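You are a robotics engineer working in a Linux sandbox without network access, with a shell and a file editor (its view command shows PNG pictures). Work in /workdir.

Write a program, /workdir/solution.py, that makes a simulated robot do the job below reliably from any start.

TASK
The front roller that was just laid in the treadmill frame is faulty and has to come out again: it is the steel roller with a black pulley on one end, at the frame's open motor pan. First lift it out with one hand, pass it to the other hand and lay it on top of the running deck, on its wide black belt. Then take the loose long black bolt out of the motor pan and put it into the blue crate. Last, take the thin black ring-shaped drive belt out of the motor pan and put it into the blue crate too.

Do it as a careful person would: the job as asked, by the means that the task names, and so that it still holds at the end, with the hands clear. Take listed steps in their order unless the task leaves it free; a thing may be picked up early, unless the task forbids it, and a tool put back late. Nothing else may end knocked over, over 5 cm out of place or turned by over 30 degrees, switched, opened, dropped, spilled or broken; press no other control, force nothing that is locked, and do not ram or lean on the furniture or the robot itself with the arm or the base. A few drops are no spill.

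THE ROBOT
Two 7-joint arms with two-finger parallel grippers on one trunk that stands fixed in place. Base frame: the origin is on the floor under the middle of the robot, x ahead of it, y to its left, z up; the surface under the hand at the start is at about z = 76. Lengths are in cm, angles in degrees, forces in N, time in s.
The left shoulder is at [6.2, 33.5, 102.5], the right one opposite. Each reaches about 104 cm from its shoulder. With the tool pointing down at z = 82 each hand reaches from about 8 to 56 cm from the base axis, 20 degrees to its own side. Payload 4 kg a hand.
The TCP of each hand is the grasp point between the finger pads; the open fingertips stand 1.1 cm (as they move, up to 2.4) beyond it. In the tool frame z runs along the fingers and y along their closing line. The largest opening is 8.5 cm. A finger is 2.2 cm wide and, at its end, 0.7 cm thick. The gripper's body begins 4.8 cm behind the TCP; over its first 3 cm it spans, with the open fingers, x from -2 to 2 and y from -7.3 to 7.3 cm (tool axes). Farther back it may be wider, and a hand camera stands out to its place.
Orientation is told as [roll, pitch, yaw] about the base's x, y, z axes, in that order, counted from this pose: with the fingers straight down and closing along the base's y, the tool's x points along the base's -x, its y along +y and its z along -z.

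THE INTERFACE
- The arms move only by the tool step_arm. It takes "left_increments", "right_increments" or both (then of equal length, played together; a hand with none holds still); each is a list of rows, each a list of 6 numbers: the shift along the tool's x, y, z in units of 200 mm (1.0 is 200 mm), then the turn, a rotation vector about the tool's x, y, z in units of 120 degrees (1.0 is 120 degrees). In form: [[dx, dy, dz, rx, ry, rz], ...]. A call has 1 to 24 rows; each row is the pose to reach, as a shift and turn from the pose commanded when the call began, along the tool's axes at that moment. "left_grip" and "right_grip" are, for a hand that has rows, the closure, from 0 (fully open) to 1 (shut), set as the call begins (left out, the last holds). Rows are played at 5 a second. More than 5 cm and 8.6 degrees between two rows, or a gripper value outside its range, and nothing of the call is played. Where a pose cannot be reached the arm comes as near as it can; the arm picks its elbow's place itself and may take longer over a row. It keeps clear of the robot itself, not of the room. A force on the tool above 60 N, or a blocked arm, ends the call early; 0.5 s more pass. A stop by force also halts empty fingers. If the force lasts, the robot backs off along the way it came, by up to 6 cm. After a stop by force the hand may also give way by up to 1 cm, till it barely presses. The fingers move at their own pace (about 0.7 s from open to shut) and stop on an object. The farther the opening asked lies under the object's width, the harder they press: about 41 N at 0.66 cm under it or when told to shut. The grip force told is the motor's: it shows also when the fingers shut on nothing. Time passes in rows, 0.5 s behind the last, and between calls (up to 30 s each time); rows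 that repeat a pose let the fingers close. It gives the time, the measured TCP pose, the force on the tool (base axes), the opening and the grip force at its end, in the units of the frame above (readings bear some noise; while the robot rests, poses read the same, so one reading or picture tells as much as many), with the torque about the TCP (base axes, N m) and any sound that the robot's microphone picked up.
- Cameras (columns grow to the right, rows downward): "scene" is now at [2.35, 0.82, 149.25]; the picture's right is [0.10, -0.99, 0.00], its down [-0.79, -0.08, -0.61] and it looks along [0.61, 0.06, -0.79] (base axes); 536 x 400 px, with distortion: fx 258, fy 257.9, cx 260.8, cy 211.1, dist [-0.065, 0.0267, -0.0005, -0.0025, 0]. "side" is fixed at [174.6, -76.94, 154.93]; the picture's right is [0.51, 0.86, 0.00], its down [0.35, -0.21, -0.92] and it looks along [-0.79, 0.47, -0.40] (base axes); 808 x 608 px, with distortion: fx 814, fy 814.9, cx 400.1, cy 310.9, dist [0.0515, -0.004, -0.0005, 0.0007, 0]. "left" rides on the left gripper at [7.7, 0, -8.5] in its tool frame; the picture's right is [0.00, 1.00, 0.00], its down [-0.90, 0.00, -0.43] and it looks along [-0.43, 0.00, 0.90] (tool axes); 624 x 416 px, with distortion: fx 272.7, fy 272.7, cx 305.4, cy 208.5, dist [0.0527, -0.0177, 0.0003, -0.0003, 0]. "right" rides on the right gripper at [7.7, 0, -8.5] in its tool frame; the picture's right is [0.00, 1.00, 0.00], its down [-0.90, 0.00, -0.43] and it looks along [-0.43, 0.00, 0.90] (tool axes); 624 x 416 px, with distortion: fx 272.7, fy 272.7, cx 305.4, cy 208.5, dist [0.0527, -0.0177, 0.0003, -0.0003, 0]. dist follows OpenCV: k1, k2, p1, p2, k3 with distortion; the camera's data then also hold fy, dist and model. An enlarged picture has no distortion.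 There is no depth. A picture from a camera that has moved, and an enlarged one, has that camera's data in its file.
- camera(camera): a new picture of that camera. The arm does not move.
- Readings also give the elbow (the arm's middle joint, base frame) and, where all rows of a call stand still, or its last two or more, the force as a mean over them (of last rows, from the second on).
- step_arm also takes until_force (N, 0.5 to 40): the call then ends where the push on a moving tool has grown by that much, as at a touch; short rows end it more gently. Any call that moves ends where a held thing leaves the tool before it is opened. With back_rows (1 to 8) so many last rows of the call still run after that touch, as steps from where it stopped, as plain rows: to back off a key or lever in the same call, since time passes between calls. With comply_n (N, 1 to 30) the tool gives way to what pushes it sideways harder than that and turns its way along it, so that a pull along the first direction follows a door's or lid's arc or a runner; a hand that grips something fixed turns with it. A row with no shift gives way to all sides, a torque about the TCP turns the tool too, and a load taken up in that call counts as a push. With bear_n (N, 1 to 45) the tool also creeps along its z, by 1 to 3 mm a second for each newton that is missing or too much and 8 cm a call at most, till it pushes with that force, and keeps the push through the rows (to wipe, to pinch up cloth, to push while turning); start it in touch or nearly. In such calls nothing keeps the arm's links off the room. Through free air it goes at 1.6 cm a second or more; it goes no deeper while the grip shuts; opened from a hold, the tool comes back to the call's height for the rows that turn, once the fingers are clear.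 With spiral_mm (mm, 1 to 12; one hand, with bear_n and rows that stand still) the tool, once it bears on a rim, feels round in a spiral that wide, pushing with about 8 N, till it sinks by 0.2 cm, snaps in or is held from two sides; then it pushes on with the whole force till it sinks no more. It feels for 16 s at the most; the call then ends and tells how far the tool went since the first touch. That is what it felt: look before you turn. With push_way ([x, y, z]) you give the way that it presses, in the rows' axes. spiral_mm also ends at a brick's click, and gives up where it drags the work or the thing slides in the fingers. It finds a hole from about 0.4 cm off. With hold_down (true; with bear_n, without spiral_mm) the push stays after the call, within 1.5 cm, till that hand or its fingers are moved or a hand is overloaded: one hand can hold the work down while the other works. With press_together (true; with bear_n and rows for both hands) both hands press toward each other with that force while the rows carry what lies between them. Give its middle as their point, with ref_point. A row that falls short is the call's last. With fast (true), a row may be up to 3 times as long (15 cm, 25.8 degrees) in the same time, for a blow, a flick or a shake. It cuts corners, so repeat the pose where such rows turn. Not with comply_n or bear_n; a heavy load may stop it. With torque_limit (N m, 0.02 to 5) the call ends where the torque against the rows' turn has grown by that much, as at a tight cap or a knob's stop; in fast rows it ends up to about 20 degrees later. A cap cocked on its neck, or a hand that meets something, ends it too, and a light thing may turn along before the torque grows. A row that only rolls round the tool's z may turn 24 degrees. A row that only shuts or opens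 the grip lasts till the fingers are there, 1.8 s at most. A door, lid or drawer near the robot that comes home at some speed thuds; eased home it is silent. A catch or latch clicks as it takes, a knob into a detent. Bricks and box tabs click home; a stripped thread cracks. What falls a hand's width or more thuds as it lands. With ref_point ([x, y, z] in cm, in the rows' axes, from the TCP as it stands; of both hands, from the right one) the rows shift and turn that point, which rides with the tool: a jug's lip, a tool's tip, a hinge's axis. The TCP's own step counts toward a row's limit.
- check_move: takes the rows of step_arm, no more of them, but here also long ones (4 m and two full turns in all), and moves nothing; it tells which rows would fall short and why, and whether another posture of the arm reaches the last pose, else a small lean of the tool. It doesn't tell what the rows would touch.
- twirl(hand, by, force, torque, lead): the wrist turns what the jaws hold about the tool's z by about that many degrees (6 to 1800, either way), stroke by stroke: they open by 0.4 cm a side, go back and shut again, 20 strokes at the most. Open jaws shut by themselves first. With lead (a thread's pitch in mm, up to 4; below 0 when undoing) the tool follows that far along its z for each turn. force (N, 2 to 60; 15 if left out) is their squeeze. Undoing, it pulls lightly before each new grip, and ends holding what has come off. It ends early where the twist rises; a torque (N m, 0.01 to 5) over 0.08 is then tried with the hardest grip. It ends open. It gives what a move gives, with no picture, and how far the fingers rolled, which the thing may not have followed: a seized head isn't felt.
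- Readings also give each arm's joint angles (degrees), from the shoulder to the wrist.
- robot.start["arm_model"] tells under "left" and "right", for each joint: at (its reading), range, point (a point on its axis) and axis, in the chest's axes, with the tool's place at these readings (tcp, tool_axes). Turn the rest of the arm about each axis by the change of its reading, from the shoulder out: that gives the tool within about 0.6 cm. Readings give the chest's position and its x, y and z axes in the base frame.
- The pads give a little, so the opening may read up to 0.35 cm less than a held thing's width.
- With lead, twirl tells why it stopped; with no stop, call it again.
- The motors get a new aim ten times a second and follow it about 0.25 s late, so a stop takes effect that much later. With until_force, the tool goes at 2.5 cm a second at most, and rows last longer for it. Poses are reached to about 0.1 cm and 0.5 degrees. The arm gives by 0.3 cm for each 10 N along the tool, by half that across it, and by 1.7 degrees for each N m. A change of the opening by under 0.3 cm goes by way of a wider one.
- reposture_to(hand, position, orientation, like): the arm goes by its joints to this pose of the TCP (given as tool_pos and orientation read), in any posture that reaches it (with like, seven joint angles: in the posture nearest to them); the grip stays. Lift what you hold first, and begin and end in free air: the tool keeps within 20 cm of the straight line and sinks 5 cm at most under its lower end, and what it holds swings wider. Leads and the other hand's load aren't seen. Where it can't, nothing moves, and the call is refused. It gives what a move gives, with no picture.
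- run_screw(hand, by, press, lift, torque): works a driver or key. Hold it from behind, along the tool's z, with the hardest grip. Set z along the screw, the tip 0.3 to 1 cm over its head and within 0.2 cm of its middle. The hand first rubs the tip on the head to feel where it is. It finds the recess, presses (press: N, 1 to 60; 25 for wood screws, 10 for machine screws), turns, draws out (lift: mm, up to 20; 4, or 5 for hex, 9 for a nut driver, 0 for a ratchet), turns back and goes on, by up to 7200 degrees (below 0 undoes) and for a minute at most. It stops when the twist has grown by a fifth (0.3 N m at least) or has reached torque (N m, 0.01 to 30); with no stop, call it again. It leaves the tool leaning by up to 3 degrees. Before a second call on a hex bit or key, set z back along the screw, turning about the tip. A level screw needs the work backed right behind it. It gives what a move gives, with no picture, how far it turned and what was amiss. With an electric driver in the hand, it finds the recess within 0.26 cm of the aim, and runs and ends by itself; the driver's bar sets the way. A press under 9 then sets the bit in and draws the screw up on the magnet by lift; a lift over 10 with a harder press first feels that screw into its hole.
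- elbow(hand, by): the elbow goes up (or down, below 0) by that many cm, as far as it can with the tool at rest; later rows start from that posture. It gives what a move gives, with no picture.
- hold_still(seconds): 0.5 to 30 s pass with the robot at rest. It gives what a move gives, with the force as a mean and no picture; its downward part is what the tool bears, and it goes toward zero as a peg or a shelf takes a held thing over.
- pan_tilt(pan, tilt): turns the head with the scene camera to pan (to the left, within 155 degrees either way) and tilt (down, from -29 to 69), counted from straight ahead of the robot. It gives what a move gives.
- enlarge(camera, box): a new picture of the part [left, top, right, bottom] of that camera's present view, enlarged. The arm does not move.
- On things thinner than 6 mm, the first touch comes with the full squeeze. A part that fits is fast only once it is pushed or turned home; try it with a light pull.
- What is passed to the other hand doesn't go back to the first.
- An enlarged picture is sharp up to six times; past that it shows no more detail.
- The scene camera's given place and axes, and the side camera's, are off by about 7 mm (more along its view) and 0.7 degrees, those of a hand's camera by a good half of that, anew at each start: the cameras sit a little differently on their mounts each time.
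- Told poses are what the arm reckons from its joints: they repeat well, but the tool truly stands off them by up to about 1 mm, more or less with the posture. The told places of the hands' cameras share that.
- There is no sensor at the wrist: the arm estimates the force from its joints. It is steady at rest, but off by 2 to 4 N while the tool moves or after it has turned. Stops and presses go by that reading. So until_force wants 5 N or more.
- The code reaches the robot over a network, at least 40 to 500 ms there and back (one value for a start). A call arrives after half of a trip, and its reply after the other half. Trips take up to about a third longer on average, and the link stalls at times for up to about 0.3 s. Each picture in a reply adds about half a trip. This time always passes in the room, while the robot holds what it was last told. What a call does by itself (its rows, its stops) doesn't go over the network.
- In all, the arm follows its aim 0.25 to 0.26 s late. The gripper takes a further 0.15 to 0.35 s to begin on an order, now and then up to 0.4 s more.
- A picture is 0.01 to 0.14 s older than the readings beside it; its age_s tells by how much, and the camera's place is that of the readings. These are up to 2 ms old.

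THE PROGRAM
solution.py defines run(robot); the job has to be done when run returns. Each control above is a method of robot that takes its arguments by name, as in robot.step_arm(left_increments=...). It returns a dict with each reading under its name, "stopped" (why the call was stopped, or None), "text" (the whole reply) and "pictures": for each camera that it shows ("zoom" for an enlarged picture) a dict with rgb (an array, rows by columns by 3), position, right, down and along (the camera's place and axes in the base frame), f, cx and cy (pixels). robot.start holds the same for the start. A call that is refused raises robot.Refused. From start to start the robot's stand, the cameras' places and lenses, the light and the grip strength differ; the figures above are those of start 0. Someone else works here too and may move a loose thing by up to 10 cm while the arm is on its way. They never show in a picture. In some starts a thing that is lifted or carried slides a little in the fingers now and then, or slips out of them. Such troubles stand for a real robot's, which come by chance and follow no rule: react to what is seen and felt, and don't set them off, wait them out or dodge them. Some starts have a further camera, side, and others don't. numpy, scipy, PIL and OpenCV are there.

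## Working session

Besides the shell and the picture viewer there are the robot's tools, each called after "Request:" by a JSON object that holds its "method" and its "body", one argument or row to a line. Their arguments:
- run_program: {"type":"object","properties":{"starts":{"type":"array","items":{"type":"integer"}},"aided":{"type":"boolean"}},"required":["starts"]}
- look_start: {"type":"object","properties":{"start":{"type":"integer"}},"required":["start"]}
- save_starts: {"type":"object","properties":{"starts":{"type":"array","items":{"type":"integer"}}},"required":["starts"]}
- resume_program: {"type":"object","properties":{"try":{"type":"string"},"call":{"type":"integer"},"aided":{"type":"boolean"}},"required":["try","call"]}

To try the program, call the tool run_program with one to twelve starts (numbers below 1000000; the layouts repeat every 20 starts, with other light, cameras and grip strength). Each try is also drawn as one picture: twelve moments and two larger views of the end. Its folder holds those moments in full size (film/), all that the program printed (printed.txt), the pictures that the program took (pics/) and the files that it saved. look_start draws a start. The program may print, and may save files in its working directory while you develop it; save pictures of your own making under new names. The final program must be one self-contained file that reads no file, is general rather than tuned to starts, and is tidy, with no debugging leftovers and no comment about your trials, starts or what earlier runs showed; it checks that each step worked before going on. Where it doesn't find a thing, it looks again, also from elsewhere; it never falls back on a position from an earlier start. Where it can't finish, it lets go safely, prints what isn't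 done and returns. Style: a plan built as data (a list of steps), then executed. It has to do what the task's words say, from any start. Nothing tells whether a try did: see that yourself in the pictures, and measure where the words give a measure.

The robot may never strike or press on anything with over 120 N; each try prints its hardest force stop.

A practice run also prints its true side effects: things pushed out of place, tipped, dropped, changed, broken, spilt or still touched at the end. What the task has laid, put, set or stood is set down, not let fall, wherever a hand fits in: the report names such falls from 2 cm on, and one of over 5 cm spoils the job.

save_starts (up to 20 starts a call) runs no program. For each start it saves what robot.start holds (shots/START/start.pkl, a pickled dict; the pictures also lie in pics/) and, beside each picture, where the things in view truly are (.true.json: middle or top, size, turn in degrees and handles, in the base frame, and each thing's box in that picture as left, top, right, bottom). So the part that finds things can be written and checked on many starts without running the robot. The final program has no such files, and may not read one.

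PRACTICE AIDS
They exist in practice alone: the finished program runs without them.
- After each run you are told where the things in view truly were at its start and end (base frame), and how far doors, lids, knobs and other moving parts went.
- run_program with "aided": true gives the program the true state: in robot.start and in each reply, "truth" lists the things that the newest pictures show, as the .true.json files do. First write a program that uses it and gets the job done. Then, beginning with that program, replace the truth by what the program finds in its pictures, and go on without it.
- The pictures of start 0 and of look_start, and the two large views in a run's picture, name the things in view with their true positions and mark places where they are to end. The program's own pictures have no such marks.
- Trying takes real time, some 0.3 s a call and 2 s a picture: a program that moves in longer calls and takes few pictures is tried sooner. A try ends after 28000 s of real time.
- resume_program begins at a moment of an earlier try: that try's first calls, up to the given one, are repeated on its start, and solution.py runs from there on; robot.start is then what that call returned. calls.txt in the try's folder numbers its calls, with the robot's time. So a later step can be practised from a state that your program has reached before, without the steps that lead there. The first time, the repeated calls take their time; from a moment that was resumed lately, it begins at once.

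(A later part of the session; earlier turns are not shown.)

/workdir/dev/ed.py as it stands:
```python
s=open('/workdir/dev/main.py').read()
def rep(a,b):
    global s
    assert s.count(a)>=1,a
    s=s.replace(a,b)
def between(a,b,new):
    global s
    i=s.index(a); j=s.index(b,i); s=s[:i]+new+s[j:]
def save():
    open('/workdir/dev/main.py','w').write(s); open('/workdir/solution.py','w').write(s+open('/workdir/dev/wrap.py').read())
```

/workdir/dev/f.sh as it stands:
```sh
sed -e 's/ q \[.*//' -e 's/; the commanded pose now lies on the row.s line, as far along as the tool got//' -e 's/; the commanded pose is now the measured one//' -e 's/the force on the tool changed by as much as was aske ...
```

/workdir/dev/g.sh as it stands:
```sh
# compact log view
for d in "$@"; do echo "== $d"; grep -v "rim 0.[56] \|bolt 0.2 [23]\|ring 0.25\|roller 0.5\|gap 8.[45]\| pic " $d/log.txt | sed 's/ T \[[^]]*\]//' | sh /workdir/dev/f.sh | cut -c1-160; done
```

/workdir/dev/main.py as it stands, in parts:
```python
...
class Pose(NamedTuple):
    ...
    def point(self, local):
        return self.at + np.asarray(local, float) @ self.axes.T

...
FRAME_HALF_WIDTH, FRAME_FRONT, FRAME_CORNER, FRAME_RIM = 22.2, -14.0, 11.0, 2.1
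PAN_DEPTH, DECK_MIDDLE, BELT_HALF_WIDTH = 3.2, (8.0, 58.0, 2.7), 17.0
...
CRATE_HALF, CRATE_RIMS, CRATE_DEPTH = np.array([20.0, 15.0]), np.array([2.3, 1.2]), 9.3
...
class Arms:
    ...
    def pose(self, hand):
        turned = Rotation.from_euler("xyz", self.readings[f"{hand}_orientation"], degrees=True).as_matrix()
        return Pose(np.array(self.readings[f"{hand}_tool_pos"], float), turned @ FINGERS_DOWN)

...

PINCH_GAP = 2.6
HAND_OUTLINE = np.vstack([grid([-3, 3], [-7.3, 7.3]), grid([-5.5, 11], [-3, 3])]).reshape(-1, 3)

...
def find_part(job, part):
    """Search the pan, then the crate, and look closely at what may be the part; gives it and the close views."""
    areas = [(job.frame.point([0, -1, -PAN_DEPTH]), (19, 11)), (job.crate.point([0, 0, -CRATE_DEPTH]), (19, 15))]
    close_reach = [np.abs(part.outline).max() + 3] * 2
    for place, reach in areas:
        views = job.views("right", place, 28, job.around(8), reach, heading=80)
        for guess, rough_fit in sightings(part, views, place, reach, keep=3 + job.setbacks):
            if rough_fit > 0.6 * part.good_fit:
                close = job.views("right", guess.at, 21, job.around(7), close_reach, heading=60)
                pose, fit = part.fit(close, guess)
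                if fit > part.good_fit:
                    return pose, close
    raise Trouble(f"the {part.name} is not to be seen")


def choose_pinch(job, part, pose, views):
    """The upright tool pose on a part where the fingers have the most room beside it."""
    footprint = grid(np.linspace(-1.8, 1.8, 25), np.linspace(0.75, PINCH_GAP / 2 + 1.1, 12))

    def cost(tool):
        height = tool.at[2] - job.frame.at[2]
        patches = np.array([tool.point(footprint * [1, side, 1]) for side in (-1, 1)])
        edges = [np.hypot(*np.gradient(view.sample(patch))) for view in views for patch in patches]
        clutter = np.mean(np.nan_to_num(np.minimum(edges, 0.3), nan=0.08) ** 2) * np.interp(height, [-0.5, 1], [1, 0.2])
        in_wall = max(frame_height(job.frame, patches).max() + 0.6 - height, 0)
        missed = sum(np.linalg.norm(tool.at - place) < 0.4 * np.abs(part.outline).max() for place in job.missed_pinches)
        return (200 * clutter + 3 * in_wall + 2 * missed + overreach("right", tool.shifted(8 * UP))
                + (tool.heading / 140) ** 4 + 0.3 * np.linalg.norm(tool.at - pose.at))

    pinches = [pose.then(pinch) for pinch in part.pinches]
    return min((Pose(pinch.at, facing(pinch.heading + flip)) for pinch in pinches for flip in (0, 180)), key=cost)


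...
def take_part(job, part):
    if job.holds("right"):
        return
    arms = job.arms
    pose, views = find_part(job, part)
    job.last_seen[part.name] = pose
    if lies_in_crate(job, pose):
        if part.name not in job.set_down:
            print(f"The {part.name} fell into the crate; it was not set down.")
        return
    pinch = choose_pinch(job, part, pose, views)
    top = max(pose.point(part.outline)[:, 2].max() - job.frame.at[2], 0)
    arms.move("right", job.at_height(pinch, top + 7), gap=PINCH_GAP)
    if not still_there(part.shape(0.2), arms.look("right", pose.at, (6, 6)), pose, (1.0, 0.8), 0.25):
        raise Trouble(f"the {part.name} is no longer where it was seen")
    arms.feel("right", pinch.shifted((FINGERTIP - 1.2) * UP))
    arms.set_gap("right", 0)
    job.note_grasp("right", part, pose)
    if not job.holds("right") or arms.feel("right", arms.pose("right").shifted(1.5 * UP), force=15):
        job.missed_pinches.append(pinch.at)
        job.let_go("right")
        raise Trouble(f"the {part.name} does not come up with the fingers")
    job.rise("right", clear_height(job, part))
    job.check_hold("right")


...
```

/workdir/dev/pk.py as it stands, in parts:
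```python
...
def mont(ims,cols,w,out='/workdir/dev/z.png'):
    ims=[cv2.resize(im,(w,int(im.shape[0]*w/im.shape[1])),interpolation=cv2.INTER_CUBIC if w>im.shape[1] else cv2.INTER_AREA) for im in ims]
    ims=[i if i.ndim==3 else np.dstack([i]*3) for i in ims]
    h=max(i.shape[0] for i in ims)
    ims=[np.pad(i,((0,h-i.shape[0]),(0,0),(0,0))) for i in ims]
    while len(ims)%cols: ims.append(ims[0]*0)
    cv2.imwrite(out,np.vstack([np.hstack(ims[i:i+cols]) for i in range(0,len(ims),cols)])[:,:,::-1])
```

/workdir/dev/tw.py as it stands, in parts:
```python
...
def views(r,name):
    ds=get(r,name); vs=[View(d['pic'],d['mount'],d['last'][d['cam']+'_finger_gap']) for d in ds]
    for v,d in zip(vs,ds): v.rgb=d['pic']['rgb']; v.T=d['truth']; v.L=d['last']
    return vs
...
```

```bash
cd /workdir && sh dev/g.sh runs/018_start1* | tail -70; ls runs/018_start1*; cat dev/tw.py dev/pk.py
```

```text
  #73 168.3 r [53.51, -19.87, 89.27] [0.2, 0.1, -99.2] F [0.4, -0.2, 0.5] gap 0.52 37.4
  #74 170.3 r [53.51, -19.89, 90.75] [0.2, 0.1, -99.2] F [-0.1, 0.4, 0.0] gap 0.52 37.5
  #75 171.8 r [53.51, -19.91, 95.78] [0.2, 0.1, -99.2] F [-0.3, -0.6, -0.6] gap 0.52 36.9
STEP set the bolt down in the crate 14.0
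  #76 177.5 r [48.04, -40.25, 95.7] [0.0, 0.0, 170.1] F [0.0, 0.2, -1.4] gap 0.52 37.4
  #77 178.4 r [48.03, -40.37, 95.72] [0.0, 0.0, 169.7] F [-0.2, 0.2, -0.8] gap 0.52 37.2
      TRUE roller bolt [47.8, -40.3, 93.8] -91.0 86 [92.8, 94.8]
    fit rim 0.4 1 [ 55.66 -36.96  85.58] [ 0.   0.  -0.5] d [ 0.62 -0.03  0.  ] 0.19
  #79 186.0 r [47.95, -40.35, 80.62] [0.0, 0.0, 170.2] F [-1.3, 0.0, 0.1] gap 0.52 36.6
  #80 188.6 r [48.0, -40.32, 78.78] [0.0, 0.0, 170.2] F [0.6, 1.0, 0.5] gap 0.52 37.1
  #81 189.6 r [47.97, -40.31, 79.05] [0.0, 0.0, 170.2] F [0.7, 0.9, 0.0] gap 0.52 37.1
  #82 190.9 r [47.99, -40.31, 79.07] [0.0, 0.0, 170.2] F [0.8, 0.9, 0.3] gap 2.49 0.0
  #83 194.3 r [47.95, -40.33, 97.95] [0.0, 0.0, 170.3] F [0.9, -1.0, -0.8] gap 2.49 0.1
STEP see the bolt in the crate 14.3
      TRUE roller bolt [47.8, -40.2, 76.9] -88.0 86 [75.9, 77.9]
    fit bolt 0.12 2 [ 47.78 -40.25  76.77] [-0.1 -2.2 -9.4] d [-0.07  0.05  0.18] 0.95
    fit bolt 0.12 2 [ 47.77 -40.28  76.66] [ -0.3  -1.1 168.8] d [ 0.22 -0.05  0.14] 0.72
    fit bolt 0.12 2 [ 49.75 -40.76  76.79] [  0.   -0.5 153.9] d [-0.19  0.01 -0.08] 0.22
    fit bolt 0.12 2 [ 49.77 -40.71  76.84] [  0.3  -7.1 -30.8] d [0.08 0.05 0.06] 0.17
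STEP find the crate for the drive belt 15.7
    fit rim 0.3 2 [ 55.04 -36.91  85.55] [ 0.   0.  -0.5] d [ 0.   -0.03 -0.04] 0.57
    fit rim 0.3 2 [ 50.91 -32.51  85.21] [  0.    0.  -90.4] d [ 0.03  0.29 -0.11] 0.25
    fit rim 0.3 2 [ 55.04 -36.92  85.55] [ 0.   0.  -0.5] d [ 0.   -0.04 -0.04] 0.57
STEP take the drive belt out of the motor pan 17.6
    fit ring 0.15 3 [ 63.34 -21.13  88.48] [ 2.2  0.6 32.4] d [-0.04  0.19  0.55] 0.51
    fit ring 0.15 3 [ 75.57 -21.21  89.2 ] [21.   7.  24.4] d [-0.23 -0.38  0.25] 0.31
    fit ring 0.15 3 [51.12 -5.83 87.14] [-3.9  3.  50.2] d [ 0.24 -0.06  0.34] 0.23
    fit ring 0.15 3 [ 63.54 -21.26  88.67] [ -4.2  -7.6 165.4] d [ 0.2  -0.22  0.42] 0.53
  #104 236.8 r [58.78, -20.01, 97.04] [-0.2, 0.3, -105.0] F [1.5, -0.5, 1.3] gap 2.61 0.1
    fit ring 0.2 1 [ 63.5  -21.2   88.68] [ -4.2  -7.6 165. ] d [ 0.06 -0.05 -0.  ] 0.39
  #106 242.7 r [58.66, -19.99, 90.5] [-0.2, -0.2, -105.0] F [-1.4, 0.1, -0.6] gap 2.61 0.2
  #107 244.3 r [58.65, -19.99, 90.5] [-0.2, -0.2, -105.0] F [-1.5, 0.2, -0.8] gap 0.29 34.2
  #108 246.2 r [58.6, -19.96, 91.95] [-0.2, -0.1, -105.0] F [0.1, -0.8, 0.9] gap 0.29 33.8
  #109 247.6 r [58.56, -20.0, 96.03] [-0.2, -0.1, -105.0] F [-0.7, -0.1, -0.3] gap 0.29 33.9
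  #110 249.9 r [58.57, -20.0, 95.99] [-0.2, -0.2, -105.0] F [-0.8, 0.2, 0.1] gap 1.8 0.1
!! FAULT
  #111 251.3 r [58.57, -20.0, 95.99] [-0.2, -0.2, -105.0] F [-0.8, -0.1, 0.3] gap 0.0 32.2
!! Could not take the drive belt out of the motor pan: the right hand fell short of its aim: the held thing left the tool
  #112 253.1 r [58.57, -20.0, 95.99] [-0.2, -0.2, -105.0] F [-0.8, -0.2, 0.0] gap 0.0 31.8
  #113 254.0 r [58.57, -20.0, 95.99] [-0.2, -0.2, -105.0] F [-1.0, -0.1, -0.1] gap 0.0 31.8
  #114 255.5 r [58.57, -20.0, 95.99] [-0.2, -0.2, -105.0] F [-0.9, 0.1, -0.1] gap 2.0 0.1
  #115 257.5 r [58.53, -20.01, 104.94] [-0.2, -0.1, -105.0] F [0.3, -0.7, -0.9] gap 2.0 0.0
STEP take the drive belt out of the motor pan 29.7
      TRUE drive belt [63.6, -21.0, 88.5] -87.0 9 [86.9, 90.0]
    fit ring 0.15 3 [ 63.59 -21.05  88.64] [ 6.2 -2.2 42.7] d [0.27 0.01 0.25] 0.49
    fit ring 0.15 3 [ 75.74 -20.92  89.24] [20.7 -5.7 60.6] d [ 0.22 -0.11  0.01] 0.31
    fit ring 0.15 3 [ 76.1  -18.96  88.8 ] [10.6  1.5 86.7] d [0.1  0.01 0.01] 0.24
    fit ring 0.15 3 [ 59.16 -11.79  89.03] [  6.5   3.  -63.2] d [0.01 0.29 0.39] 0.21
    fit ring 0.15 3 [ 63.7  -21.09  88.39] [ 5.3  1.6 36.1] d [ 0.18 -0.17  0.05] 0.55
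  #128 287.2 r [58.69, -20.87, 96.95] [0.1, -0.1, -94.0] F [0.4, -0.9, 1.2] gap 2.61 0.1
    fit ring 0.2 1 [ 63.55 -21.14  88.4 ] [ 5.3  1.6 36.1] d [-0.15  0.05  0.  ] 0.38
  #130 293.5 r [58.79, -20.85, 89.94] [0.1, -0.1, -94.2] F [1.2, 0.0, 0.0] gap 2.61 0.0
  #131 295.1 r [58.79, -20.84, 89.94] [0.1, -0.1, -94.2] F [1.2, -0.2, -0.1] gap 0.55 38.1
  #132 297.0 r [58.72, -20.88, 91.51] [0.1, 0.0, -94.2] F [-0.8, 0.7, -1.4] gap 0.55 38.3
  #133 298.4 r [58.8, -20.86, 95.76] [0.1, 0.0, -94.1] F [-1.2, 0.6, -1.5] gap 0.55 37.4
STEP set the drive belt down in the crate 44.4
  #134 301.4 r [57.83, -43.53, 95.6] [0.0, 0.2, -90.3] F [-0.4, 1.6, -0.9] gap 0.55 37.4
      TRUE drive belt [63.0, -43.1, 94.5] -80.0 5 [93.6, 95.4]
    fit rim 0.4 1 [ 54.83 -36.76  85.55] [ 0.   0.  -0.4] d [-0.21  0.15  0.  ] 0.33
  #136 308.9 r [57.98, -43.38, 80.68] [0.0, 0.1, -90.2] F [-1.0, -1.0, 0.0] gap 0.55 37.8
  #137 311.6 r [57.97, -43.39, 78.77] [0.0, 0.1, -89.8] F [0.6, -0.1, 0.0] gap 0.55 37.9
  #138 312.6 r [57.97, -43.4, 79.1] [0.0, 0.1, -89.7] F [0.8, 0.3, -0.4] gap 0.55 37.4
  #139 313.9 r [57.98, -43.41, 79.1] [0.0, 0.1, -89.7] F [1.1, 0.2, -0.3] gap 2.61 0.1
  #140 317.3 r [57.96, -43.37, 97.89] [0.0, 0.2, -89.7] F [0.1, -1.1, -0.3] gap 2.61 0.1
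STEP see the drive belt in the crate 44.9
      TRUE drive belt [63.0, -42.9, 76.8] -79.0 0 [76.4, 77.3]
    fit ring 0.15 2 [ 63.18 -43.42  77.02] [ 5.7 -0.7 94.8] d [-0.18 -0.08  0.15] 0.57
    fit ring 0.15 2 [ 63.13 -43.46  76.94] [ 1.7 -2.9 90.5] d [ 0.04 -0.09 -0.01] 0.57
STEP take the hands clear 48.3
!! Done: the roller lies on the running belt; the bolt and the drive belt are in the crate.
runs/018_start1:
001_get_ready-left.pkl
002_get_ready-right.pkl
003_find_frame.pkl
004_find_frame.pkl
005_find_running_belt.pkl
006_lift_roller-right.pkl
007_lift_roller-right.pkl
008_lift_roller-right.pkl
009_lift_roller-right.pkl
010_offer_roller.pkl
011_offer_roller.pkl
012_check_roller.pkl
013_check_roller.pkl
014_check_roller.pkl
015_find_crate.pkl
016_find_crate.pkl
017_take_part-bolt.pkl
018_take_part-bolt.pkl
019_take_part-bolt.pkl
020_take_part-bolt.pkl
021_take_part-bolt.pkl
022_take_part-bolt.pkl
023_take_part-bolt.pkl
024_find_crate.pkl
025_find_crate.pkl
026_take_part-bolt.pkl
027_take_part-bolt.pkl
028_take_part-bolt.pkl
029_take_part-bolt.pkl
030_take_part-bolt.pkl
031_take_part-bolt.pkl
032_take_part-bolt.pkl
033_take_part-bolt.pkl
034_take_part-bolt.pkl
035_take_part-bolt.pkl
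036_take_part-bolt.pkl
037_take_part-bolt.pkl
038_take_part-bolt.pkl
039_take_part-bolt.pkl
040_take_part-bolt.pkl
041_take_part-bolt.pkl
042_take_part-bolt.pkl
043_take_part-bolt.pkl
044_take_part-bolt.pkl
045_take_part-bolt.pkl
046_take_part-bolt.pkl
047_take_part-bolt.pkl
048_take_part-bolt.pkl
049_take_part-bolt.pkl
050_take_part-bolt.pkl
051_take_part-bolt.pkl
052_take_part-bolt.pkl
053_take_part-bolt.pkl
054_take_part-bolt.pkl
055_take_part-bolt.pkl
056_take_part-bolt.pkl
057_take_part-bolt.pkl
058_take_part-bolt.pkl
059_take_part-bolt.pkl
060_take_part-bolt.pkl
061_take_part-bolt.pkl
062_take_part-bolt.pkl
063_take_part-bolt.pkl
064_take_part-bolt.pkl
065_take_part-bolt.pkl
066_take_part-bolt.pkl
067_take_part-bolt.pkl
calls.txt
film
film.png
log.txt
pics
printed.txt
solution.py

runs/018_start10:
001_get_ready-left.pkl
002_get_ready-right.pkl
003_find_frame.pkl
004_find_frame.pkl
005_find_running_belt.pkl
006_lift_roller-right.pkl
007_lift_roller-right.pkl
008_lift_roller-right.pkl
009_lift_roller-right.pkl
010_offer_roller.pkl
011_offer_roller.pkl
012_check_roller.pkl
013_check_roller.pkl
014_check_roller.pkl
015_find_crate.pkl
016_find_crate.pkl
017_take_part-bolt.pkl
018_take_part-bolt.pkl
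019_take_part-bolt.pkl
020_take_part-bolt.pkl
021_take_part-bolt.pkl
022_take_part-bolt.pkl
023_take_part-bolt.pkl
024_stow_part-bolt.pkl
025_check_part-bolt.pkl
026_check_part-bolt.pkl
027_find_crate.pkl
028_find_crate.pkl
029_take_part-belt.pkl
030_take_part-belt.pkl
031_take_part-belt.pkl
032_take_part-belt.pkl
033_take_part-belt.pkl
034_take_part-belt.pkl
035_take_part-belt.pkl
036_take_part-belt.pkl
037_take_part-belt.pkl
038_take_part-belt.pkl
039_take_part-belt.pkl
040_take_part-belt.pkl
041_take_part-belt.pkl
042_take_part-belt.pkl
043_stow_part-belt.pkl
044_check_part-belt.pkl
045_check_part-belt.pkl
calls.txt
film
film.png
log.txt
pics
printed.txt
solution.py
from main import *
from pk import *
import time
def views(r,name):
    ds=get(r,name); vs=[View(d['pic'],d['mount'],d['last'][d['cam']+'_finger_gap']) for d in ds]
    for v,d in zip(vs,ds): v.rgb=d['pic']['rgb']; v.T=d['truth']; v.L=d['last']
    return vs
def tool(L,h): return Pose(np.array(L[h+'_tool_pos']),Rotation.from_euler('xyz',L[h+'_orientation'],degrees=True).as_matrix()@FINGERS_DOWN)
def draw(v,*items,k=1,gain=1):
    im=cv2.resize(np.clip(v.rgb*float(gain),0,255).astype(np.uint8),None,fx=k,fy=k,interpolation=cv2.INTER_CUBIC)
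    for sh,pose in items:
        for P in sh.probes:
            for p in v.pixels(v.camera.local(pose.point(P.reshape(-1,3)))): cv2.circle(im,tuple(int(a) for a in (p+.5)*k),1,(255,0,0),-1)
    return im
def eul(p): return Rotation.from_matrix(p.axes).as_euler('xyz',degrees=True).round(1)
np.set_printoptions(suppress=True,precision=2,linewidth=200)
import pickle,cv2,glob,sys,numpy as np
def rd(f):
    d=pickle.load(open(f,'rb')); d['pic']['rgb']=cv2.imdecode(d['pic'].pop('png'),1); return d
def get(run,name): return [rd(f) for f in sorted(glob.glob(f'{run}/*_{name}.pkl'))]
def mont(ims,cols,w,out='/workdir/dev/z.png'):
    ims=[cv2.resize(im,(w,int(im.shape[0]*w/im.shape[1])),interpolation=cv2.INTER_CUBIC if w>im.shape[1] else cv2.INTER_AREA) for im in ims]
    ims=[i if i.ndim==3 else np.dstack([i]*3) for i in ims]
    h=max(i.shape[0] for i in ims)
    ims=[np.pad(i,((0,h-i.shape[0]),(0,0),(0,0))) for i in ims]
    while len(ims)%cols: ims.append(ims[0]*0)
    cv2.imwrite(out,np.vstack([np.hstack(ims[i:i+cols]) for i in range(0,len(ims),cols)])[:,:,::-1])
```

```bash
cd /workdir && sh dev/g.sh runs/018_start5* | tail -40; ls runs/018_start5*; cat dev/mkf.py; cat dev/wrap.py; cat dev/g.sh
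```

```text
    fit ring 0.15 3 [ 54.11 -35.75  87.29] [-2.9  3.1 -6. ] d [ 0.19  0.23 -0.  ] 0.21
    fit ring 0.15 3 [ 54.1  -26.61  88.02] [  7.1 -11.9  66.8] d [ 0.32 -0.15  0.07] 0.19
    fit ring 0.15 3 [ 63.6  -27.71  87.3 ] [15.  10.5 34.1] d [ 0.1  -0.24 -0.35] 0.19
    fit ring 0.15 3 [ 71.19 -36.41  89.87] [39.2  0.8 42.6] d [-0.1  -0.15 -0.12] 0.33
    fit ring 0.15 3 [ 71.14 -36.02  90.24] [ 33.5 -12.1  64.5] d [-0.21  0.03  0.17] 0.32
    fit ring 0.15 3 [ 43.18 -35.63  86.1 ] [-21.3   9.9 153.5] d [ 0.32  0.44 -0.84] 0.26
    fit ring 0.15 3 [ 41.07 -59.99  78.56] [ 7.6 14.9 44.4] d [ 0.04 -0.16  0.05] 0.16
    fit ring 0.15 3 [ 58.27 -60.68  76.42] [-1.7  9.1 87. ] d [ 0.03  0.08 -0.33] 0.13
    fit ring 0.15 3 [ 41.   -59.99  78.52] [  -3.3  -15.4 -142.5] d [-0.2   0.43 -0.07] 0.15
    fit ring 0.15 3 [ 63.67 -60.76  78.19] [ 18.9 -10.3  84. ] d [ 0.1  -0.14  0.02] 0.13
    fit ring 0.15 3 [ 36.83 -60.24  78.38] [  5.5  -1.7 118.7] d [ 0.23  0.49 -1.18] 0.12
    fit ring 0.15 3 [ 58.01 -49.21  76.06] [ 1.5  7.3 99.7] d [-0.44 -0.27 -0.16] 0.1
    fit ring 0.15 3 [ 64.26 -43.95  77.77] [24.9  6.4 81.9] d [-0.26  0.21  0.22] 0.16
    fit ring 0.15 3 [ 65.56 -52.81  80.46] [  0.8 -26.4  92.5] d [ 0.61 -0.27  0.18] 0.11
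!! Could not take the drive belt out of the motor pan: the drive belt is not to be seen
STEP take the drive belt out of the motor pan 229.5
    fit ring 0.15 3 [ 70.72 -35.73  89.23] [20.3 -1.5 53.9] d [ 0.25 -0.15  0.11] 0.32
    fit ring 0.15 3 [ 63.09 -37.22  86.45] [ 6.7 -9.4 66.2] d [-0.06  0.14  0.03] 0.22
    fit ring 0.15 3 [ 70.25 -35.49  90.11] [ 15.3 -16.9  91.5] d [-0.08 -0.5  -0.16] 0.32
    fit ring 0.15 3 [ 43.5  -35.02  86.93] [23.3 -5.3 -0.6] d [-0.17  0.03 -0.05] 0.27
    fit ring 0.15 3 [ 54.01 -26.17  88.1 ] [-1.4  0.6 87.9] d [ 0.3  -0.3  -0.02] 0.21
    fit ring 0.15 3 [ 45.65 -20.4   86.4 ] [ 1.3  1.  36. ] d [-0.28 -0.28  0.53] 0.21
    fit ring 0.15 3 [ 71.33 -30.88  88.06] [ 9.5  3.1 93.3] d [ 0.17 -0.3  -0.45] 0.19
    fit ring 0.15 3 [ 54.25 -36.03  87.35] [ -4.4  -1.2 -23.3] d [ 0.1   0.05 -0.22] 0.21
    fit ring 0.15 3 [ 71.41 -35.88  87.57] [18.6 -8.7 64.8] d [ 0.27  0.15 -0.12] 0.3
    fit ring 0.15 3 [ 71.37 -35.74  90.6 ] [ 34.6 -11.4  64.8] d [ 0.1   0.02 -0.22] 0.33
    fit ring 0.15 3 [ 71.47 -35.85  90.57] [ 35.2 -16.8  70. ] d [0.18 0.15 0.15] 0.31
    fit ring 0.15 3 [ 71.41 -36.06  89.78] [36.7 -4.6 58.2] d [0.17 0.4  0.32] 0.31
    fit ring 0.15 3 [ 43.86 -35.9   89.51] [ 31.   -8.2 -37.9] d [0.32 0.26 0.59] 0.29
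    fit ring 0.15 3 [ 65.55 -43.63  77.29] [-6.1  1.6 89.8] d [-0.04  0.   -0.01] 0.15
    fit ring 0.15 3 [ 41.09 -59.72  79.11] [-1.5 17.8 23.3] d [0.12 0.29 0.68] 0.16
    fit ring 0.15 3 [ 57.74 -60.87  76.96] [-5.6 -0.  29.6] d [ 0.03 -0.02 -0.25] 0.12
    fit ring 0.15 3 [ 63.16 -61.17  77.75] [15.6 -0.4 36.5] d [-0.31  0.03 -0.21] 0.14
    fit ring 0.15 3 [ 41.36 -59.76  79.19] [-5.3 18.9 15.1] d [0.31 0.16 0.96] 0.16
    fit ring 0.15 3 [ 67.8  -45.97  76.44] [ -0.5 -19.1  -4.8] d [-0.07 -0.18 -0.32] 0.12
    fit ring 0.15 3 [ 36.7  -60.35  78.06] [ -6.6   1.6 -79.8] d [ 0.2  -0.47 -0.86] 0.12
    fit ring 0.15 3 [ 36.12 -45.56  78.3 ] [-6.7 -9.4 19.6] d [ 0.19 -0.27  0.13] 0.11
    fit ring 0.15 3 [ 66.93 -53.47  78.7 ] [-17.8   6.9  97.7] d [-0.13  0.01 -0.42] 0.11
!! Could not take the drive belt out of the motor pan: the drive belt is not to be seen
!! Not done: take the drive belt out of the motor pan; set the drive belt down in the crate; see the drive belt in the crate; take the hands clear.
001_get_ready-left.pkl
002_get_ready-right.pkl
003_find_frame.pkl
004_find_frame.pkl
005_find_running_belt.pkl
006_lift_roller-right.pkl
007_lift_roller-right.pkl
008_lift_roller-right.pkl
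009_lift_roller-right.pkl
010_offer_roller.pkl
011_offer_roller.pkl
012_check_roller.pkl
013_check_roller.pkl
014_check_roller.pkl
015_find_crate.pkl
016_find_crate.pkl
017_take_part-bolt.pkl
018_take_part-bolt.pkl
019_take_part-bolt.pkl
020_take_part-bolt.pkl
021_take_part-bolt.pkl
022_take_part-bolt.pkl
023_take_part-bolt.pkl
024_stow_part-bolt.pkl
025_check_part-bolt.pkl
026_check_part-bolt.pkl
027_find_crate.pkl
028_find_crate.pkl
029_take_part-belt.pkl
030_take_part-belt.pkl
031_take_part-belt.pkl
032_take_part-belt.pkl
033_take_part-belt.pkl
034_take_part-belt.pkl
035_take_part-belt.pkl
036_find_crate.pkl
037_find_crate.pkl
038_take_part-belt.pkl
039_take_part-belt.pkl
040_take_part-belt.pkl
041_take_part-belt.pkl
042_take_part-belt.pkl
043_take_part-belt.pkl
044_take_part-belt.pkl
045_take_part-belt.pkl
046_take_part-belt.pkl
047_take_part-belt.pkl
048_take_part-belt.pkl
049_take_part-belt.pkl
050_take_part-belt.pkl
051_take_part-belt.pkl
052_take_part-belt.pkl
053_take_part-belt.pkl
054_take_part-belt.pkl
055_take_part-belt.pkl
056_take_part-belt.pkl
057_take_part-belt.pkl
058_take_part-belt.pkl
059_take_part-belt.pkl
060_take_part-belt.pkl
061_take_part-belt.pkl
062_take_part-belt.pkl
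063_take_part-belt.pkl
064_take_part-belt.pkl
065_take_part-belt.pkl
066_take_part-belt.pkl
067_take_part-belt.pkl
068_take_part-belt.pkl
069_take_part-belt.pkl
070_take_part-belt.pkl
071_take_part-belt.pkl
072_take_part-belt.pkl
073_take_part-belt.pkl
074_take_part-belt.pkl
075_take_part-belt.pkl
076_take_part-belt.pkl
077_take_part-belt.pkl
078_take_part-belt.pkl
079_take_part-belt.pkl
080_take_part-belt.pkl
081_take_part-belt.pkl
082_take_part-belt.pkl
083_take_part-belt.pkl
084_take_part-belt.pkl
085_take_part-belt.pkl
086_take_part-belt.pkl
087_take_part-belt.pkl
088_take_part-belt.pkl
089_take_part-belt.pkl
090_take_part-belt.pkl
091_take_part-belt.pkl
092_take_part-belt.pkl
093_take_part-belt.pkl
094_take_part-belt.pkl
095_take_part-belt.pkl
096_take_part-belt.pkl
097_take_part-belt.pkl
098_take_part-belt.pkl
099_take_part-belt.pkl
100_take_part-belt.pkl
101_take_part-belt.pkl
102_take_part-belt.pkl
103_take_part-belt.pkl
104_take_part-belt.pkl
105_take_part-belt.pkl
106_take_part-belt.pkl
107_take_part-belt.pkl
108_take_part-belt.pkl
109_take_part-belt.pkl
110_take_part-belt.pkl
111_take_part-belt.pkl
112_take_part-belt.pkl
113_take_part-belt.pkl
114_take_part-belt.pkl
115_take_part-belt.pkl
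116_take_part-belt.pkl
117_take_part-belt.pkl
118_take_part-belt.pkl
119_take_part-belt.pkl
120_take_part-belt.pkl
121_take_part-belt.pkl
122_take_part-belt.pkl
123_take_part-belt.pkl
124_take_part-belt.pkl
125_take_part-belt.pkl
126_take_part-belt.pkl
127_take_part-belt.pkl
128_take_part-belt.pkl
129_take_part-belt.pkl
130_take_part-belt.pkl
131_take_part-belt.pkl
132_take_part-belt.pkl
133_take_part-belt.pkl
calls.txt
film
film.png
log.txt
pics
printed.txt
solution.py
import sys,pickle
# usage: mkf.py "start:step:hand:nth:fraction" ...   (drops the held thing in the nth long call of that step)
F={}
for a in sys.argv[1:]:
    s,step,hand,n,fr=a.split(':'); d=pickle.load(open(f'/workdir/shots/{s}/start.pkl','rb'))
    F[tuple(d['left_tool_pos'])+tuple(d['right_tool_pos'])]=(step,hand,int(n),float(fr))
H='''
def hook(P,log):
    F=%r
    me=np.r_[P._r.start['left_tool_pos'],P._r.start['right_tool_pos']]
    step,hand,n,fr=F[min(F,key=lambda k:np.linalg.norm(me-k))]
    st={'k':0}; base=P.step_arm
    def sa(**kw):
        rows=kw.get(hand+'_increments')
        if rows and len(rows)>2 and P.step==step and hand in _J[0].grasps:
            st['k']+=1
            if st['k']==n:
                kw[hand+'_increments']=rows[:max(1,int(len(rows)*fr))]; base(**kw)
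                g=1-(P.last[hand+'_finger_gap']+1.5)/8.5
                base(**{hand+'_increments':[[0]*6]*6,hand+'_grip':g})
                builtins.print('FAULT',step,hand,P.last[hand+'_tool_pos']); log('!! FAULT')
                if 'roller' in step:
                    up=(_J[0].arms.pose(hand).axes.T@UP*4/20).tolist()
                    _J[0].arms.readings=P.last; up=(_J[0].arms.pose(hand).axes.T@UP*4/20).tolist(); base(**{hand+'_increments':[up+[0]*3]})
                r=dict(base(**{hand+'_increments':[[0]*6],hand+'_grip':1.0})); r['stopped']='the held thing left the tool'; return r
        return base(**kw)
    P.step_arm=sa
''' % F
open('/workdir/solution.py','w').write(open('/workdir/dev/main.py').read()+open('/workdir/dev/wrap.py').read()+H)


# ---- dev wrapper
import sys,pickle,time,traceback,builtins
_run=run
def _e(p): return Rotation.from_matrix(p.axes).as_euler('xyz',degrees=True).round(1)
class _Proxy:
    def __init__(s,r,log): s._r=r; s._log=log; s.n=0; s.c=0; s.last=r.start; s.T={}; s.told={}; s.step=''; s.upd(r.start)
    def upd(s,r):
        for t in r.get('truth') or []:
            s.T[t['name']]=t
            if t['name'] in ('front roller','drive belt','roller bolt','blue parts crate'):
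                k=(t['centre'],t['yaw'],t.get('tilt'),t.get('foot_top_z'))
                if s.told.get(t['name'])!=k: s.told[t['name']]=k; s._log('      TRUE',t['name'],*k)
    def __getattr__(s,name):
        f=getattr(s._r,name)
        if name in('start','Refused'): return f
        def g(**kw):
            r=f(**kw); s.c+=1
            if name in('camera','enlarge'):
                pic=dict(list(r['pictures'].values())[0]); s.n+=1; s._log(f'  #{s.c} pic {s.n}',kw,pic['rgb'].shape); s.upd(r)
                pic['png']=cv2.imencode('.png',pic.pop('rgb'))[1]
                pickle.dump(dict(pic=pic,cam=kw['camera'],truth=dict(s.T),mount=_J[0].arms.mount_errors.get(kw['camera']),last={k:v for k,v in s.last.items() if k not in('pictures','truth')}),open(f'{s.n:03d}_{s.step}.pkl','wb'))
            else:
                s.last=L=r
                hs=[h for h in SHOULDERS if h+'_increments' in kw or kw.get('hand')==h or h in _J[0].grasps]
                for h in hs: s._log(f'  #{s.c}',L['t'],h[0],L[h+'_tool_pos'],L[h+'_orientation'],'F',L[h+'_contact_force'],'T',L[h+'_wrist_torque'],'gap',L[h+'_finger_gap'],L[h+'_grasp_force'],'q',[int(v) for v in L[h+'_joint angles']])
                extra=[l for l in L['text'].split('\n') if not l.startswith(('left_','right_','t:','chest','head','left joints','right joints'))]
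                if extra: s._log('    TEXT',extra)
            return r
        return g
_J=[None]
def run(robot):
    np.set_printoptions(suppress=True,precision=2,linewidth=200)
    out=open('log.txt','w'); log=lambda *a: builtins.print(*a,file=out,flush=True)
    P=_Proxy(robot,log); G=globals()
    G['print']=lambda *a:(builtins.print(*a),log('!!',*a))
    r0=refine
    def r1(shape,views,pose,sh,tu):
        p,f=r0(shape,views,pose,sh,tu); log('    fit',shape.judge.__name__[6:],shape.cell,len(views),p.at,_e(p),'d',pose.local(p.at),round(float(f),2)); return p,f
    G['refine']=r1
    m0=make_plan
    def wrap(st):
        def a(job,*args):
            _J[0]=job; P.step=st.action.__name__+''.join('-'+getattr(x,'name',x).split()[-1] for x in args); log('STEP',st.aim,round(time.process_time(),1)); st.action(job,*args)
        return st._replace(action=a)
    G['make_plan']=lambda:[wrap(s) for s in m0()]
    if 'hook' in G: hook(P,log)
    try: _run(P)
    except Exception as e: log(traceback.format_exc()); print("CRASH",repr(e))
    builtins.print('t',P.last['t'],'pics',P.n,'cpu',round(time.process_time()))
# compact log view
for d in "$@"; do echo "== $d"; grep -v "rim 0.[56] \|bolt 0.2 [23]\|ring 0.25\|roller 0.5\|gap 8.[45]\| pic " $d/log.txt | sed 's/ T \[[^]]*\]//' | sh /workdir/dev/f.sh | cut -c1-160; done
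```

```bash
cd /workdir && sh dev/g.sh runs/018_start1 | sed -n '/FAULT/,$p' | grep -v "fit bolt 0.12\|fit rim" | cut -c1-130 | head -50; cd dev; python3 - <<'EOF'
from tw import *
vs=views('../runs/018_start1','take_part-bolt')
print(len(vs))
v5=views('../runs/018_start5','take_part-belt')
c5=views('../runs/018_start5','find_crate')
mont([np.clip(v.rgb*1.6,0,255).astype(np.uint8) for v in (vs[7],vs[10],vs[11],vs[13],v5[7],c5[-1])],3,520)
EOF
```

```text
!! FAULT
  #75 159.6 r [51.63, -41.12, 95.57] [-0.3, -0.1, -125.9] F [0.2, 0.8, -1.0] gap 0.0 32.0
!! Could not set the bolt down in the crate: the right hand fell short of its aim: the held thing left the tool
  #76 161.2 r [51.63, -41.12, 95.57] [-0.3, -0.1, -125.9] F [0.3, 0.4, -0.8] gap 0.0 32.0
  #77 162.0 r [51.63, -41.12, 95.57] [-0.3, 0.0, -125.9] F [0.3, 0.4, -1.4] gap 0.0 32.3
  #78 163.2 r [51.63, -41.12, 95.57] [-0.3, -0.1, -125.9] F [0.1, 0.6, -1.6] gap 2.02 0.1
  #79 165.1 r [51.64, -41.09, 104.75] [-0.2, 0.0, -125.9] F [-0.4, 0.9, -1.8] gap 2.02 0.1
STEP find the crate for the bolt 15.3
      TRUE roller bolt [50.8, -39.7, 87.4] -95.0 86 [86.5, 88.3]
STEP take the bolt out of the motor pan 17.1
  #96 196.8 r [50.56, -39.7, 96.73] [-0.3, -0.1, 175.2] F [1.0, 1.5, -1.5] gap 2.59 0.0
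    fit bolt 0.2 1 [ 50.45 -39.71  87.12] [ 0.2 -3.7 -6.9] d [-0.1   0.04 -0.  ] 0.79
  #98 201.1 r [50.59, -39.79, 92.3] [-0.3, -0.1, 175.2] F [-1.3, -0.5, 1.5] gap 2.59 0.2
  #99 202.3 r [50.68, -39.81, 92.31] [-0.3, -0.1, 175.2] F [-1.3, 0.8, -0.7] gap 0.0 31.9
  #100 203.5 r [50.68, -39.8, 92.32] [0.2, 0.0, 175.2] F [-1.2, -0.7, -1.4] gap 2.02 0.0
!! Could not take the bolt out of the motor pan: the bolt does not come up with the fingers
  #103 207.2 r [50.7, -39.73, 92.27] [0.1, 0.0, 175.2] F [-0.9, 1.0, -0.7] gap 4.0 0.0
  #104 209.6 r [50.63, -39.83, 104.79] [0.2, 0.0, 175.2] F [-0.7, -0.4, -0.2] gap 4.0 0.1
STEP take the bolt out of the motor pan 22.4
  #117 233.3 r [48.97, -39.56, 96.71] [0.0, -0.1, 174.7] F [-1.0, -1.3, -0.6] gap 2.63 0.0
    fit bolt 0.2 1 [ 50.6  -39.76  87.3 ] [-0.  -3.8 -7.6] d [ 0.12 -0.03 -0.  ] 0.81
  #119 237.5 r [49.03, -39.51, 92.29] [0.1, -0.2, 174.8] F [0.0, 0.9, -0.4] gap 2.63 0.1
  #120 238.9 r [49.03, -39.51, 92.29] [0.0, -0.2, 174.8] F [-0.3, 0.4, -0.5] gap 0.0 31.8
  #121 240.3 r [49.03, -39.51, 92.29] [0.0, -0.2, 174.3] F [-0.5, 0.4, 0.1] gap 2.02 0.1
!! Could not take the bolt out of the motor pan: the bolt does not come up with the fingers
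  #124 243.9 r [49.1, -39.38, 92.27] [-0.3, -0.1, 174.4] F [0.2, 3.4, -0.6] gap 4.0 0.0
  #125 246.3 r [48.97, -39.53, 104.76] [-0.1, -0.1, 174.3] F [-0.8, 0.8, -1.0] gap 4.0 0.0
STEP take the bolt out of the motor pan 27.5
  #138 271.7 r [49.01, -39.63, 96.68] [0.0, -0.2, 174.7] F [-0.5, -0.2, -0.4] gap 2.59 0.1
    fit bolt 0.2 1 [ 50.49 -39.75  87.1 ] [ 0.4 -1.  -6.2] d [0.01 0.   0.  ] 0.79
  #140 276.0 r [49.02, -39.52, 92.33] [0.0, -0.2, 174.8] F [0.4, 2.2, 1.2] gap 2.59 0.0
  #141 277.2 r [48.99, -39.64, 92.29] [0.0, -0.2, 174.8] F [1.4, 1.1, -0.4] gap 0.0 32.2
  #142 278.6 r [48.99, -39.63, 92.3] [-0.1, 0.3, 174.8] F [0.0, 1.2, -0.1] gap 2.02 0.1
!! Could not take the bolt out of the motor pan: the bolt does not come up with the fingers
  #145 282.3 r [49.05, -39.46, 92.25] [-0.3, 0.4, 174.9] F [1.9, 4.4, -1.3] gap 4.0 0.0
  #146 284.7 r [49.02, -39.51, 104.76] [0.0, 0.0, 174.8] F [-0.3, 1.0, -1.1] gap 4.0 0.0
STEP take the bolt out of the motor pan 34.6
  #159 310.3 r [50.59, -39.74, 96.74] [0.2, 0.1, 174.6] F [-0.5, 1.3, 0.0] gap 2.59 0.0
    fit bolt 0.2 1 [ 50.4  -39.7   87.14] [ 0.1  0.9 -6.9] d [-0.07  0.04  0.  ] 0.8
  #161 314.8 r [50.59, -39.57, 91.86] [0.1, 0.1, 174.7] F [0.3, 2.1, 0.3] gap 2.56 0.1
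  #162 316.2 r [50.51, -39.76, 91.86] [0.1, 0.1, 174.7] F [0.8, 0.0, -1.0] gap 0.0 31.6
  #163 317.4 r [50.51, -39.75, 91.86] [0.1, 0.1, 174.7] F [0.7, 0.1, -0.7] gap 2.02 0.0
!! Could not take the bolt out of the motor pan: the bolt does not come up with the fingers
  #166 321.0 r [50.56, -39.48, 91.9] [-0.2, 0.1, 174.4] F [0.7, 2.7, -0.8] gap 4.03 0.1
  #167 323.4 r [50.57, -39.73, 104.64] [-0.1, 0.1, 174.3] F [1.2, 0.0, -2.0] gap 4.0 0.0
STEP take the bolt out of the motor pan 41.4
  #180 349.7 r [48.98, -39.57, 96.68] [0.0, 0.0, 173.9] F [0.0, -1.2, 0.3] gap 2.59 0.0
    fit bolt 0.2 1 [ 50.43 -39.74  87.15] [-0.2 -0.4 -7.3] d [-0.06 -0.01  0.  ] 0.81
  #182 353.9 r [49.03, -39.55, 92.28] [0.1, -0.1, 173.9] F [0.6, 1.8, 1.1] gap 2.59 0.1
  #183 355.3 r [49.02, -39.66, 92.29] [0.0, -0.1, 173.9] F [-0.2, 0.4, -0.7] gap 0.0 30.9
49
```

View /workdir/dev/z.png

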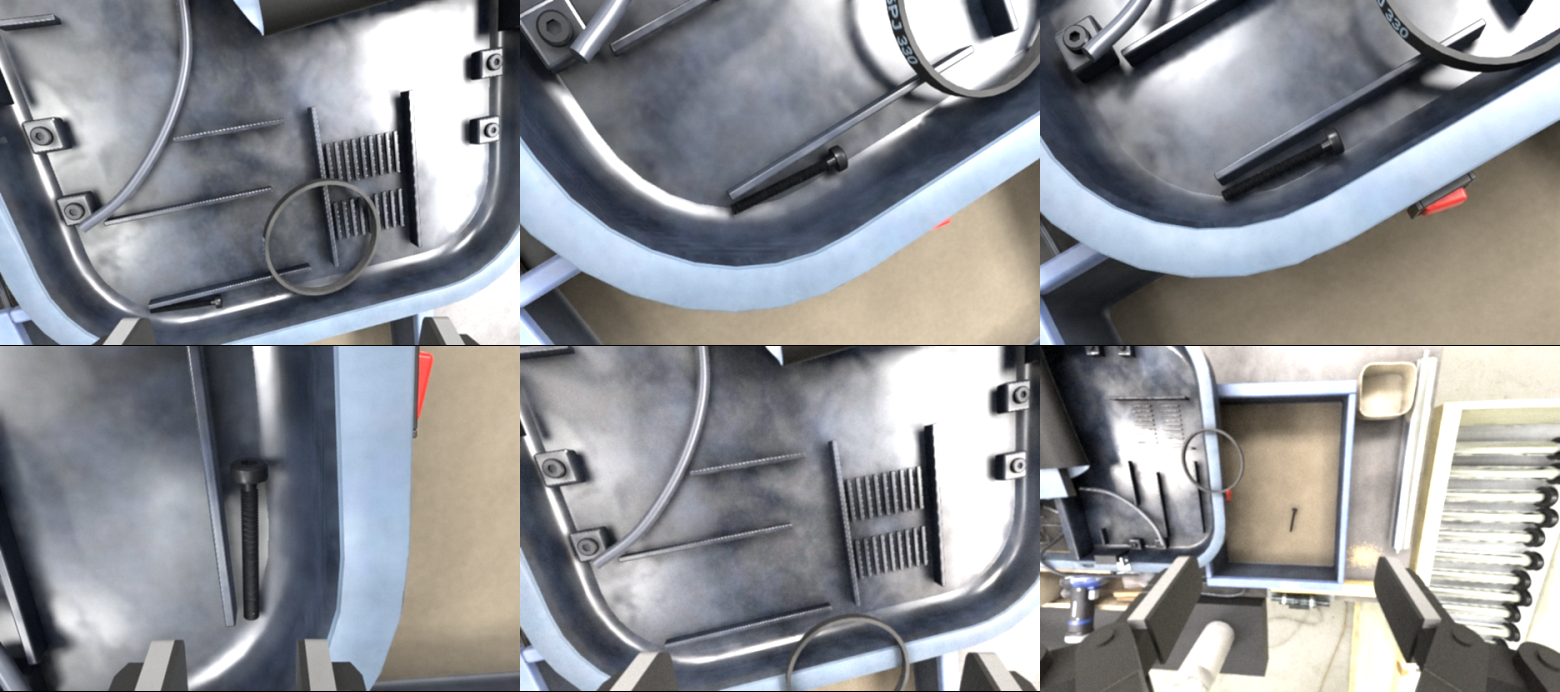

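```bash
cd /workdir/dev && cp main.py main_018.py && python3 - <<'EOF'
from ed import *
rep('''PINCH_GAP = 2.6
''','''# The wide pinch forgives more; the narrow one, taken after a miss, fits in beside a wall or rib.
WIDE_PINCH, NARROW_PINCH = 2.6, 1.4
''')
rep('''    """Search the pan, then the crate, and look closely at what may be the part; gives it and the close views."""
    areas = [(job.frame.point([0, -1, -PAN_DEPTH]), (19, 11)), (job.crate.point([0, 0, -CRATE_DEPTH]), (19, 15))]
''','''    """Search the pan, the crate and the rim between them; gives the part's pose and close views of it."""
    areas = [(job.frame.point([0, -1, -PAN_DEPTH]), (19, 11)),
             (job.crate.point([0, 0, -CRATE_DEPTH]), (19, 15)),
             (job.frame.point([0, FRAME_FRONT + 1, -1]), (17, 8))]
''')
rep('''def choose_pinch(job, part, pose, views):''','''def choose_pinch(job, part, pose, views, gap):''')
rep('''np.linspace(0.75, PINCH_GAP / 2 + 1.1, 12))''','''np.linspace(0.75, gap / 2 + 1.1, 12))''')
rep('''    pinch = choose_pinch(job, part, pose, views)
''','''    misses = sum(np.linalg.norm(pose.at - place) < 6 for place in job.missed_pinches)
    gap = NARROW_PINCH if misses % 3 else WIDE_PINCH
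    pinch = choose_pinch(job, part, pose, views, gap)
''')
rep('''gap=PINCH_GAP)''','''gap=gap)''')
save()
EOF
python3 mkf.py 1:stow_part-bolt:right:1:0.4 5:stow_part-belt:right:1:0.45; grep -n "FAULT" -B4 ../runs/018_start5/log.txt | cut -c1-100; sed -n 70,82p ../runs/018_start1/calls.txt | cut -c1-150
```

```text
217-  #109 242.2 r [53.51, -34.91, 95.81] [0.0, 0.1, -104.4] F [0.2, 1.6, 0.6] T [-0.32, -0.12, -0.1
218-STEP set the drive belt down in the crate 30.2
219-  #110 244.2 r [51.99, -43.26, 95.73] [0.0, -0.2, -99.5] F [1.6, 1.1, -0.3] T [-0.08, 0.21, 0.15
220-  #111 246.7 r [51.99, -43.21, 95.76] [0.1, -0.4, -99.5] F [1.2, 1.7, -0.2] T [-0.32, 0.06, 0.0]
221:!! FAULT
70 150.5 s step_arm
71 152.3 s step_arm
72 153.8 s step_arm
73 156.2 s step_arm
74 158.4 s step_arm
75 159.6 s step_arm
76 161.2 s hold_still
77 162.0 s step_arm
78 163.2 s step_arm
79 165.1 s step_arm
80 168.3 s step_arm
81 168.4 s camera
82 170.0 s step_arm
```

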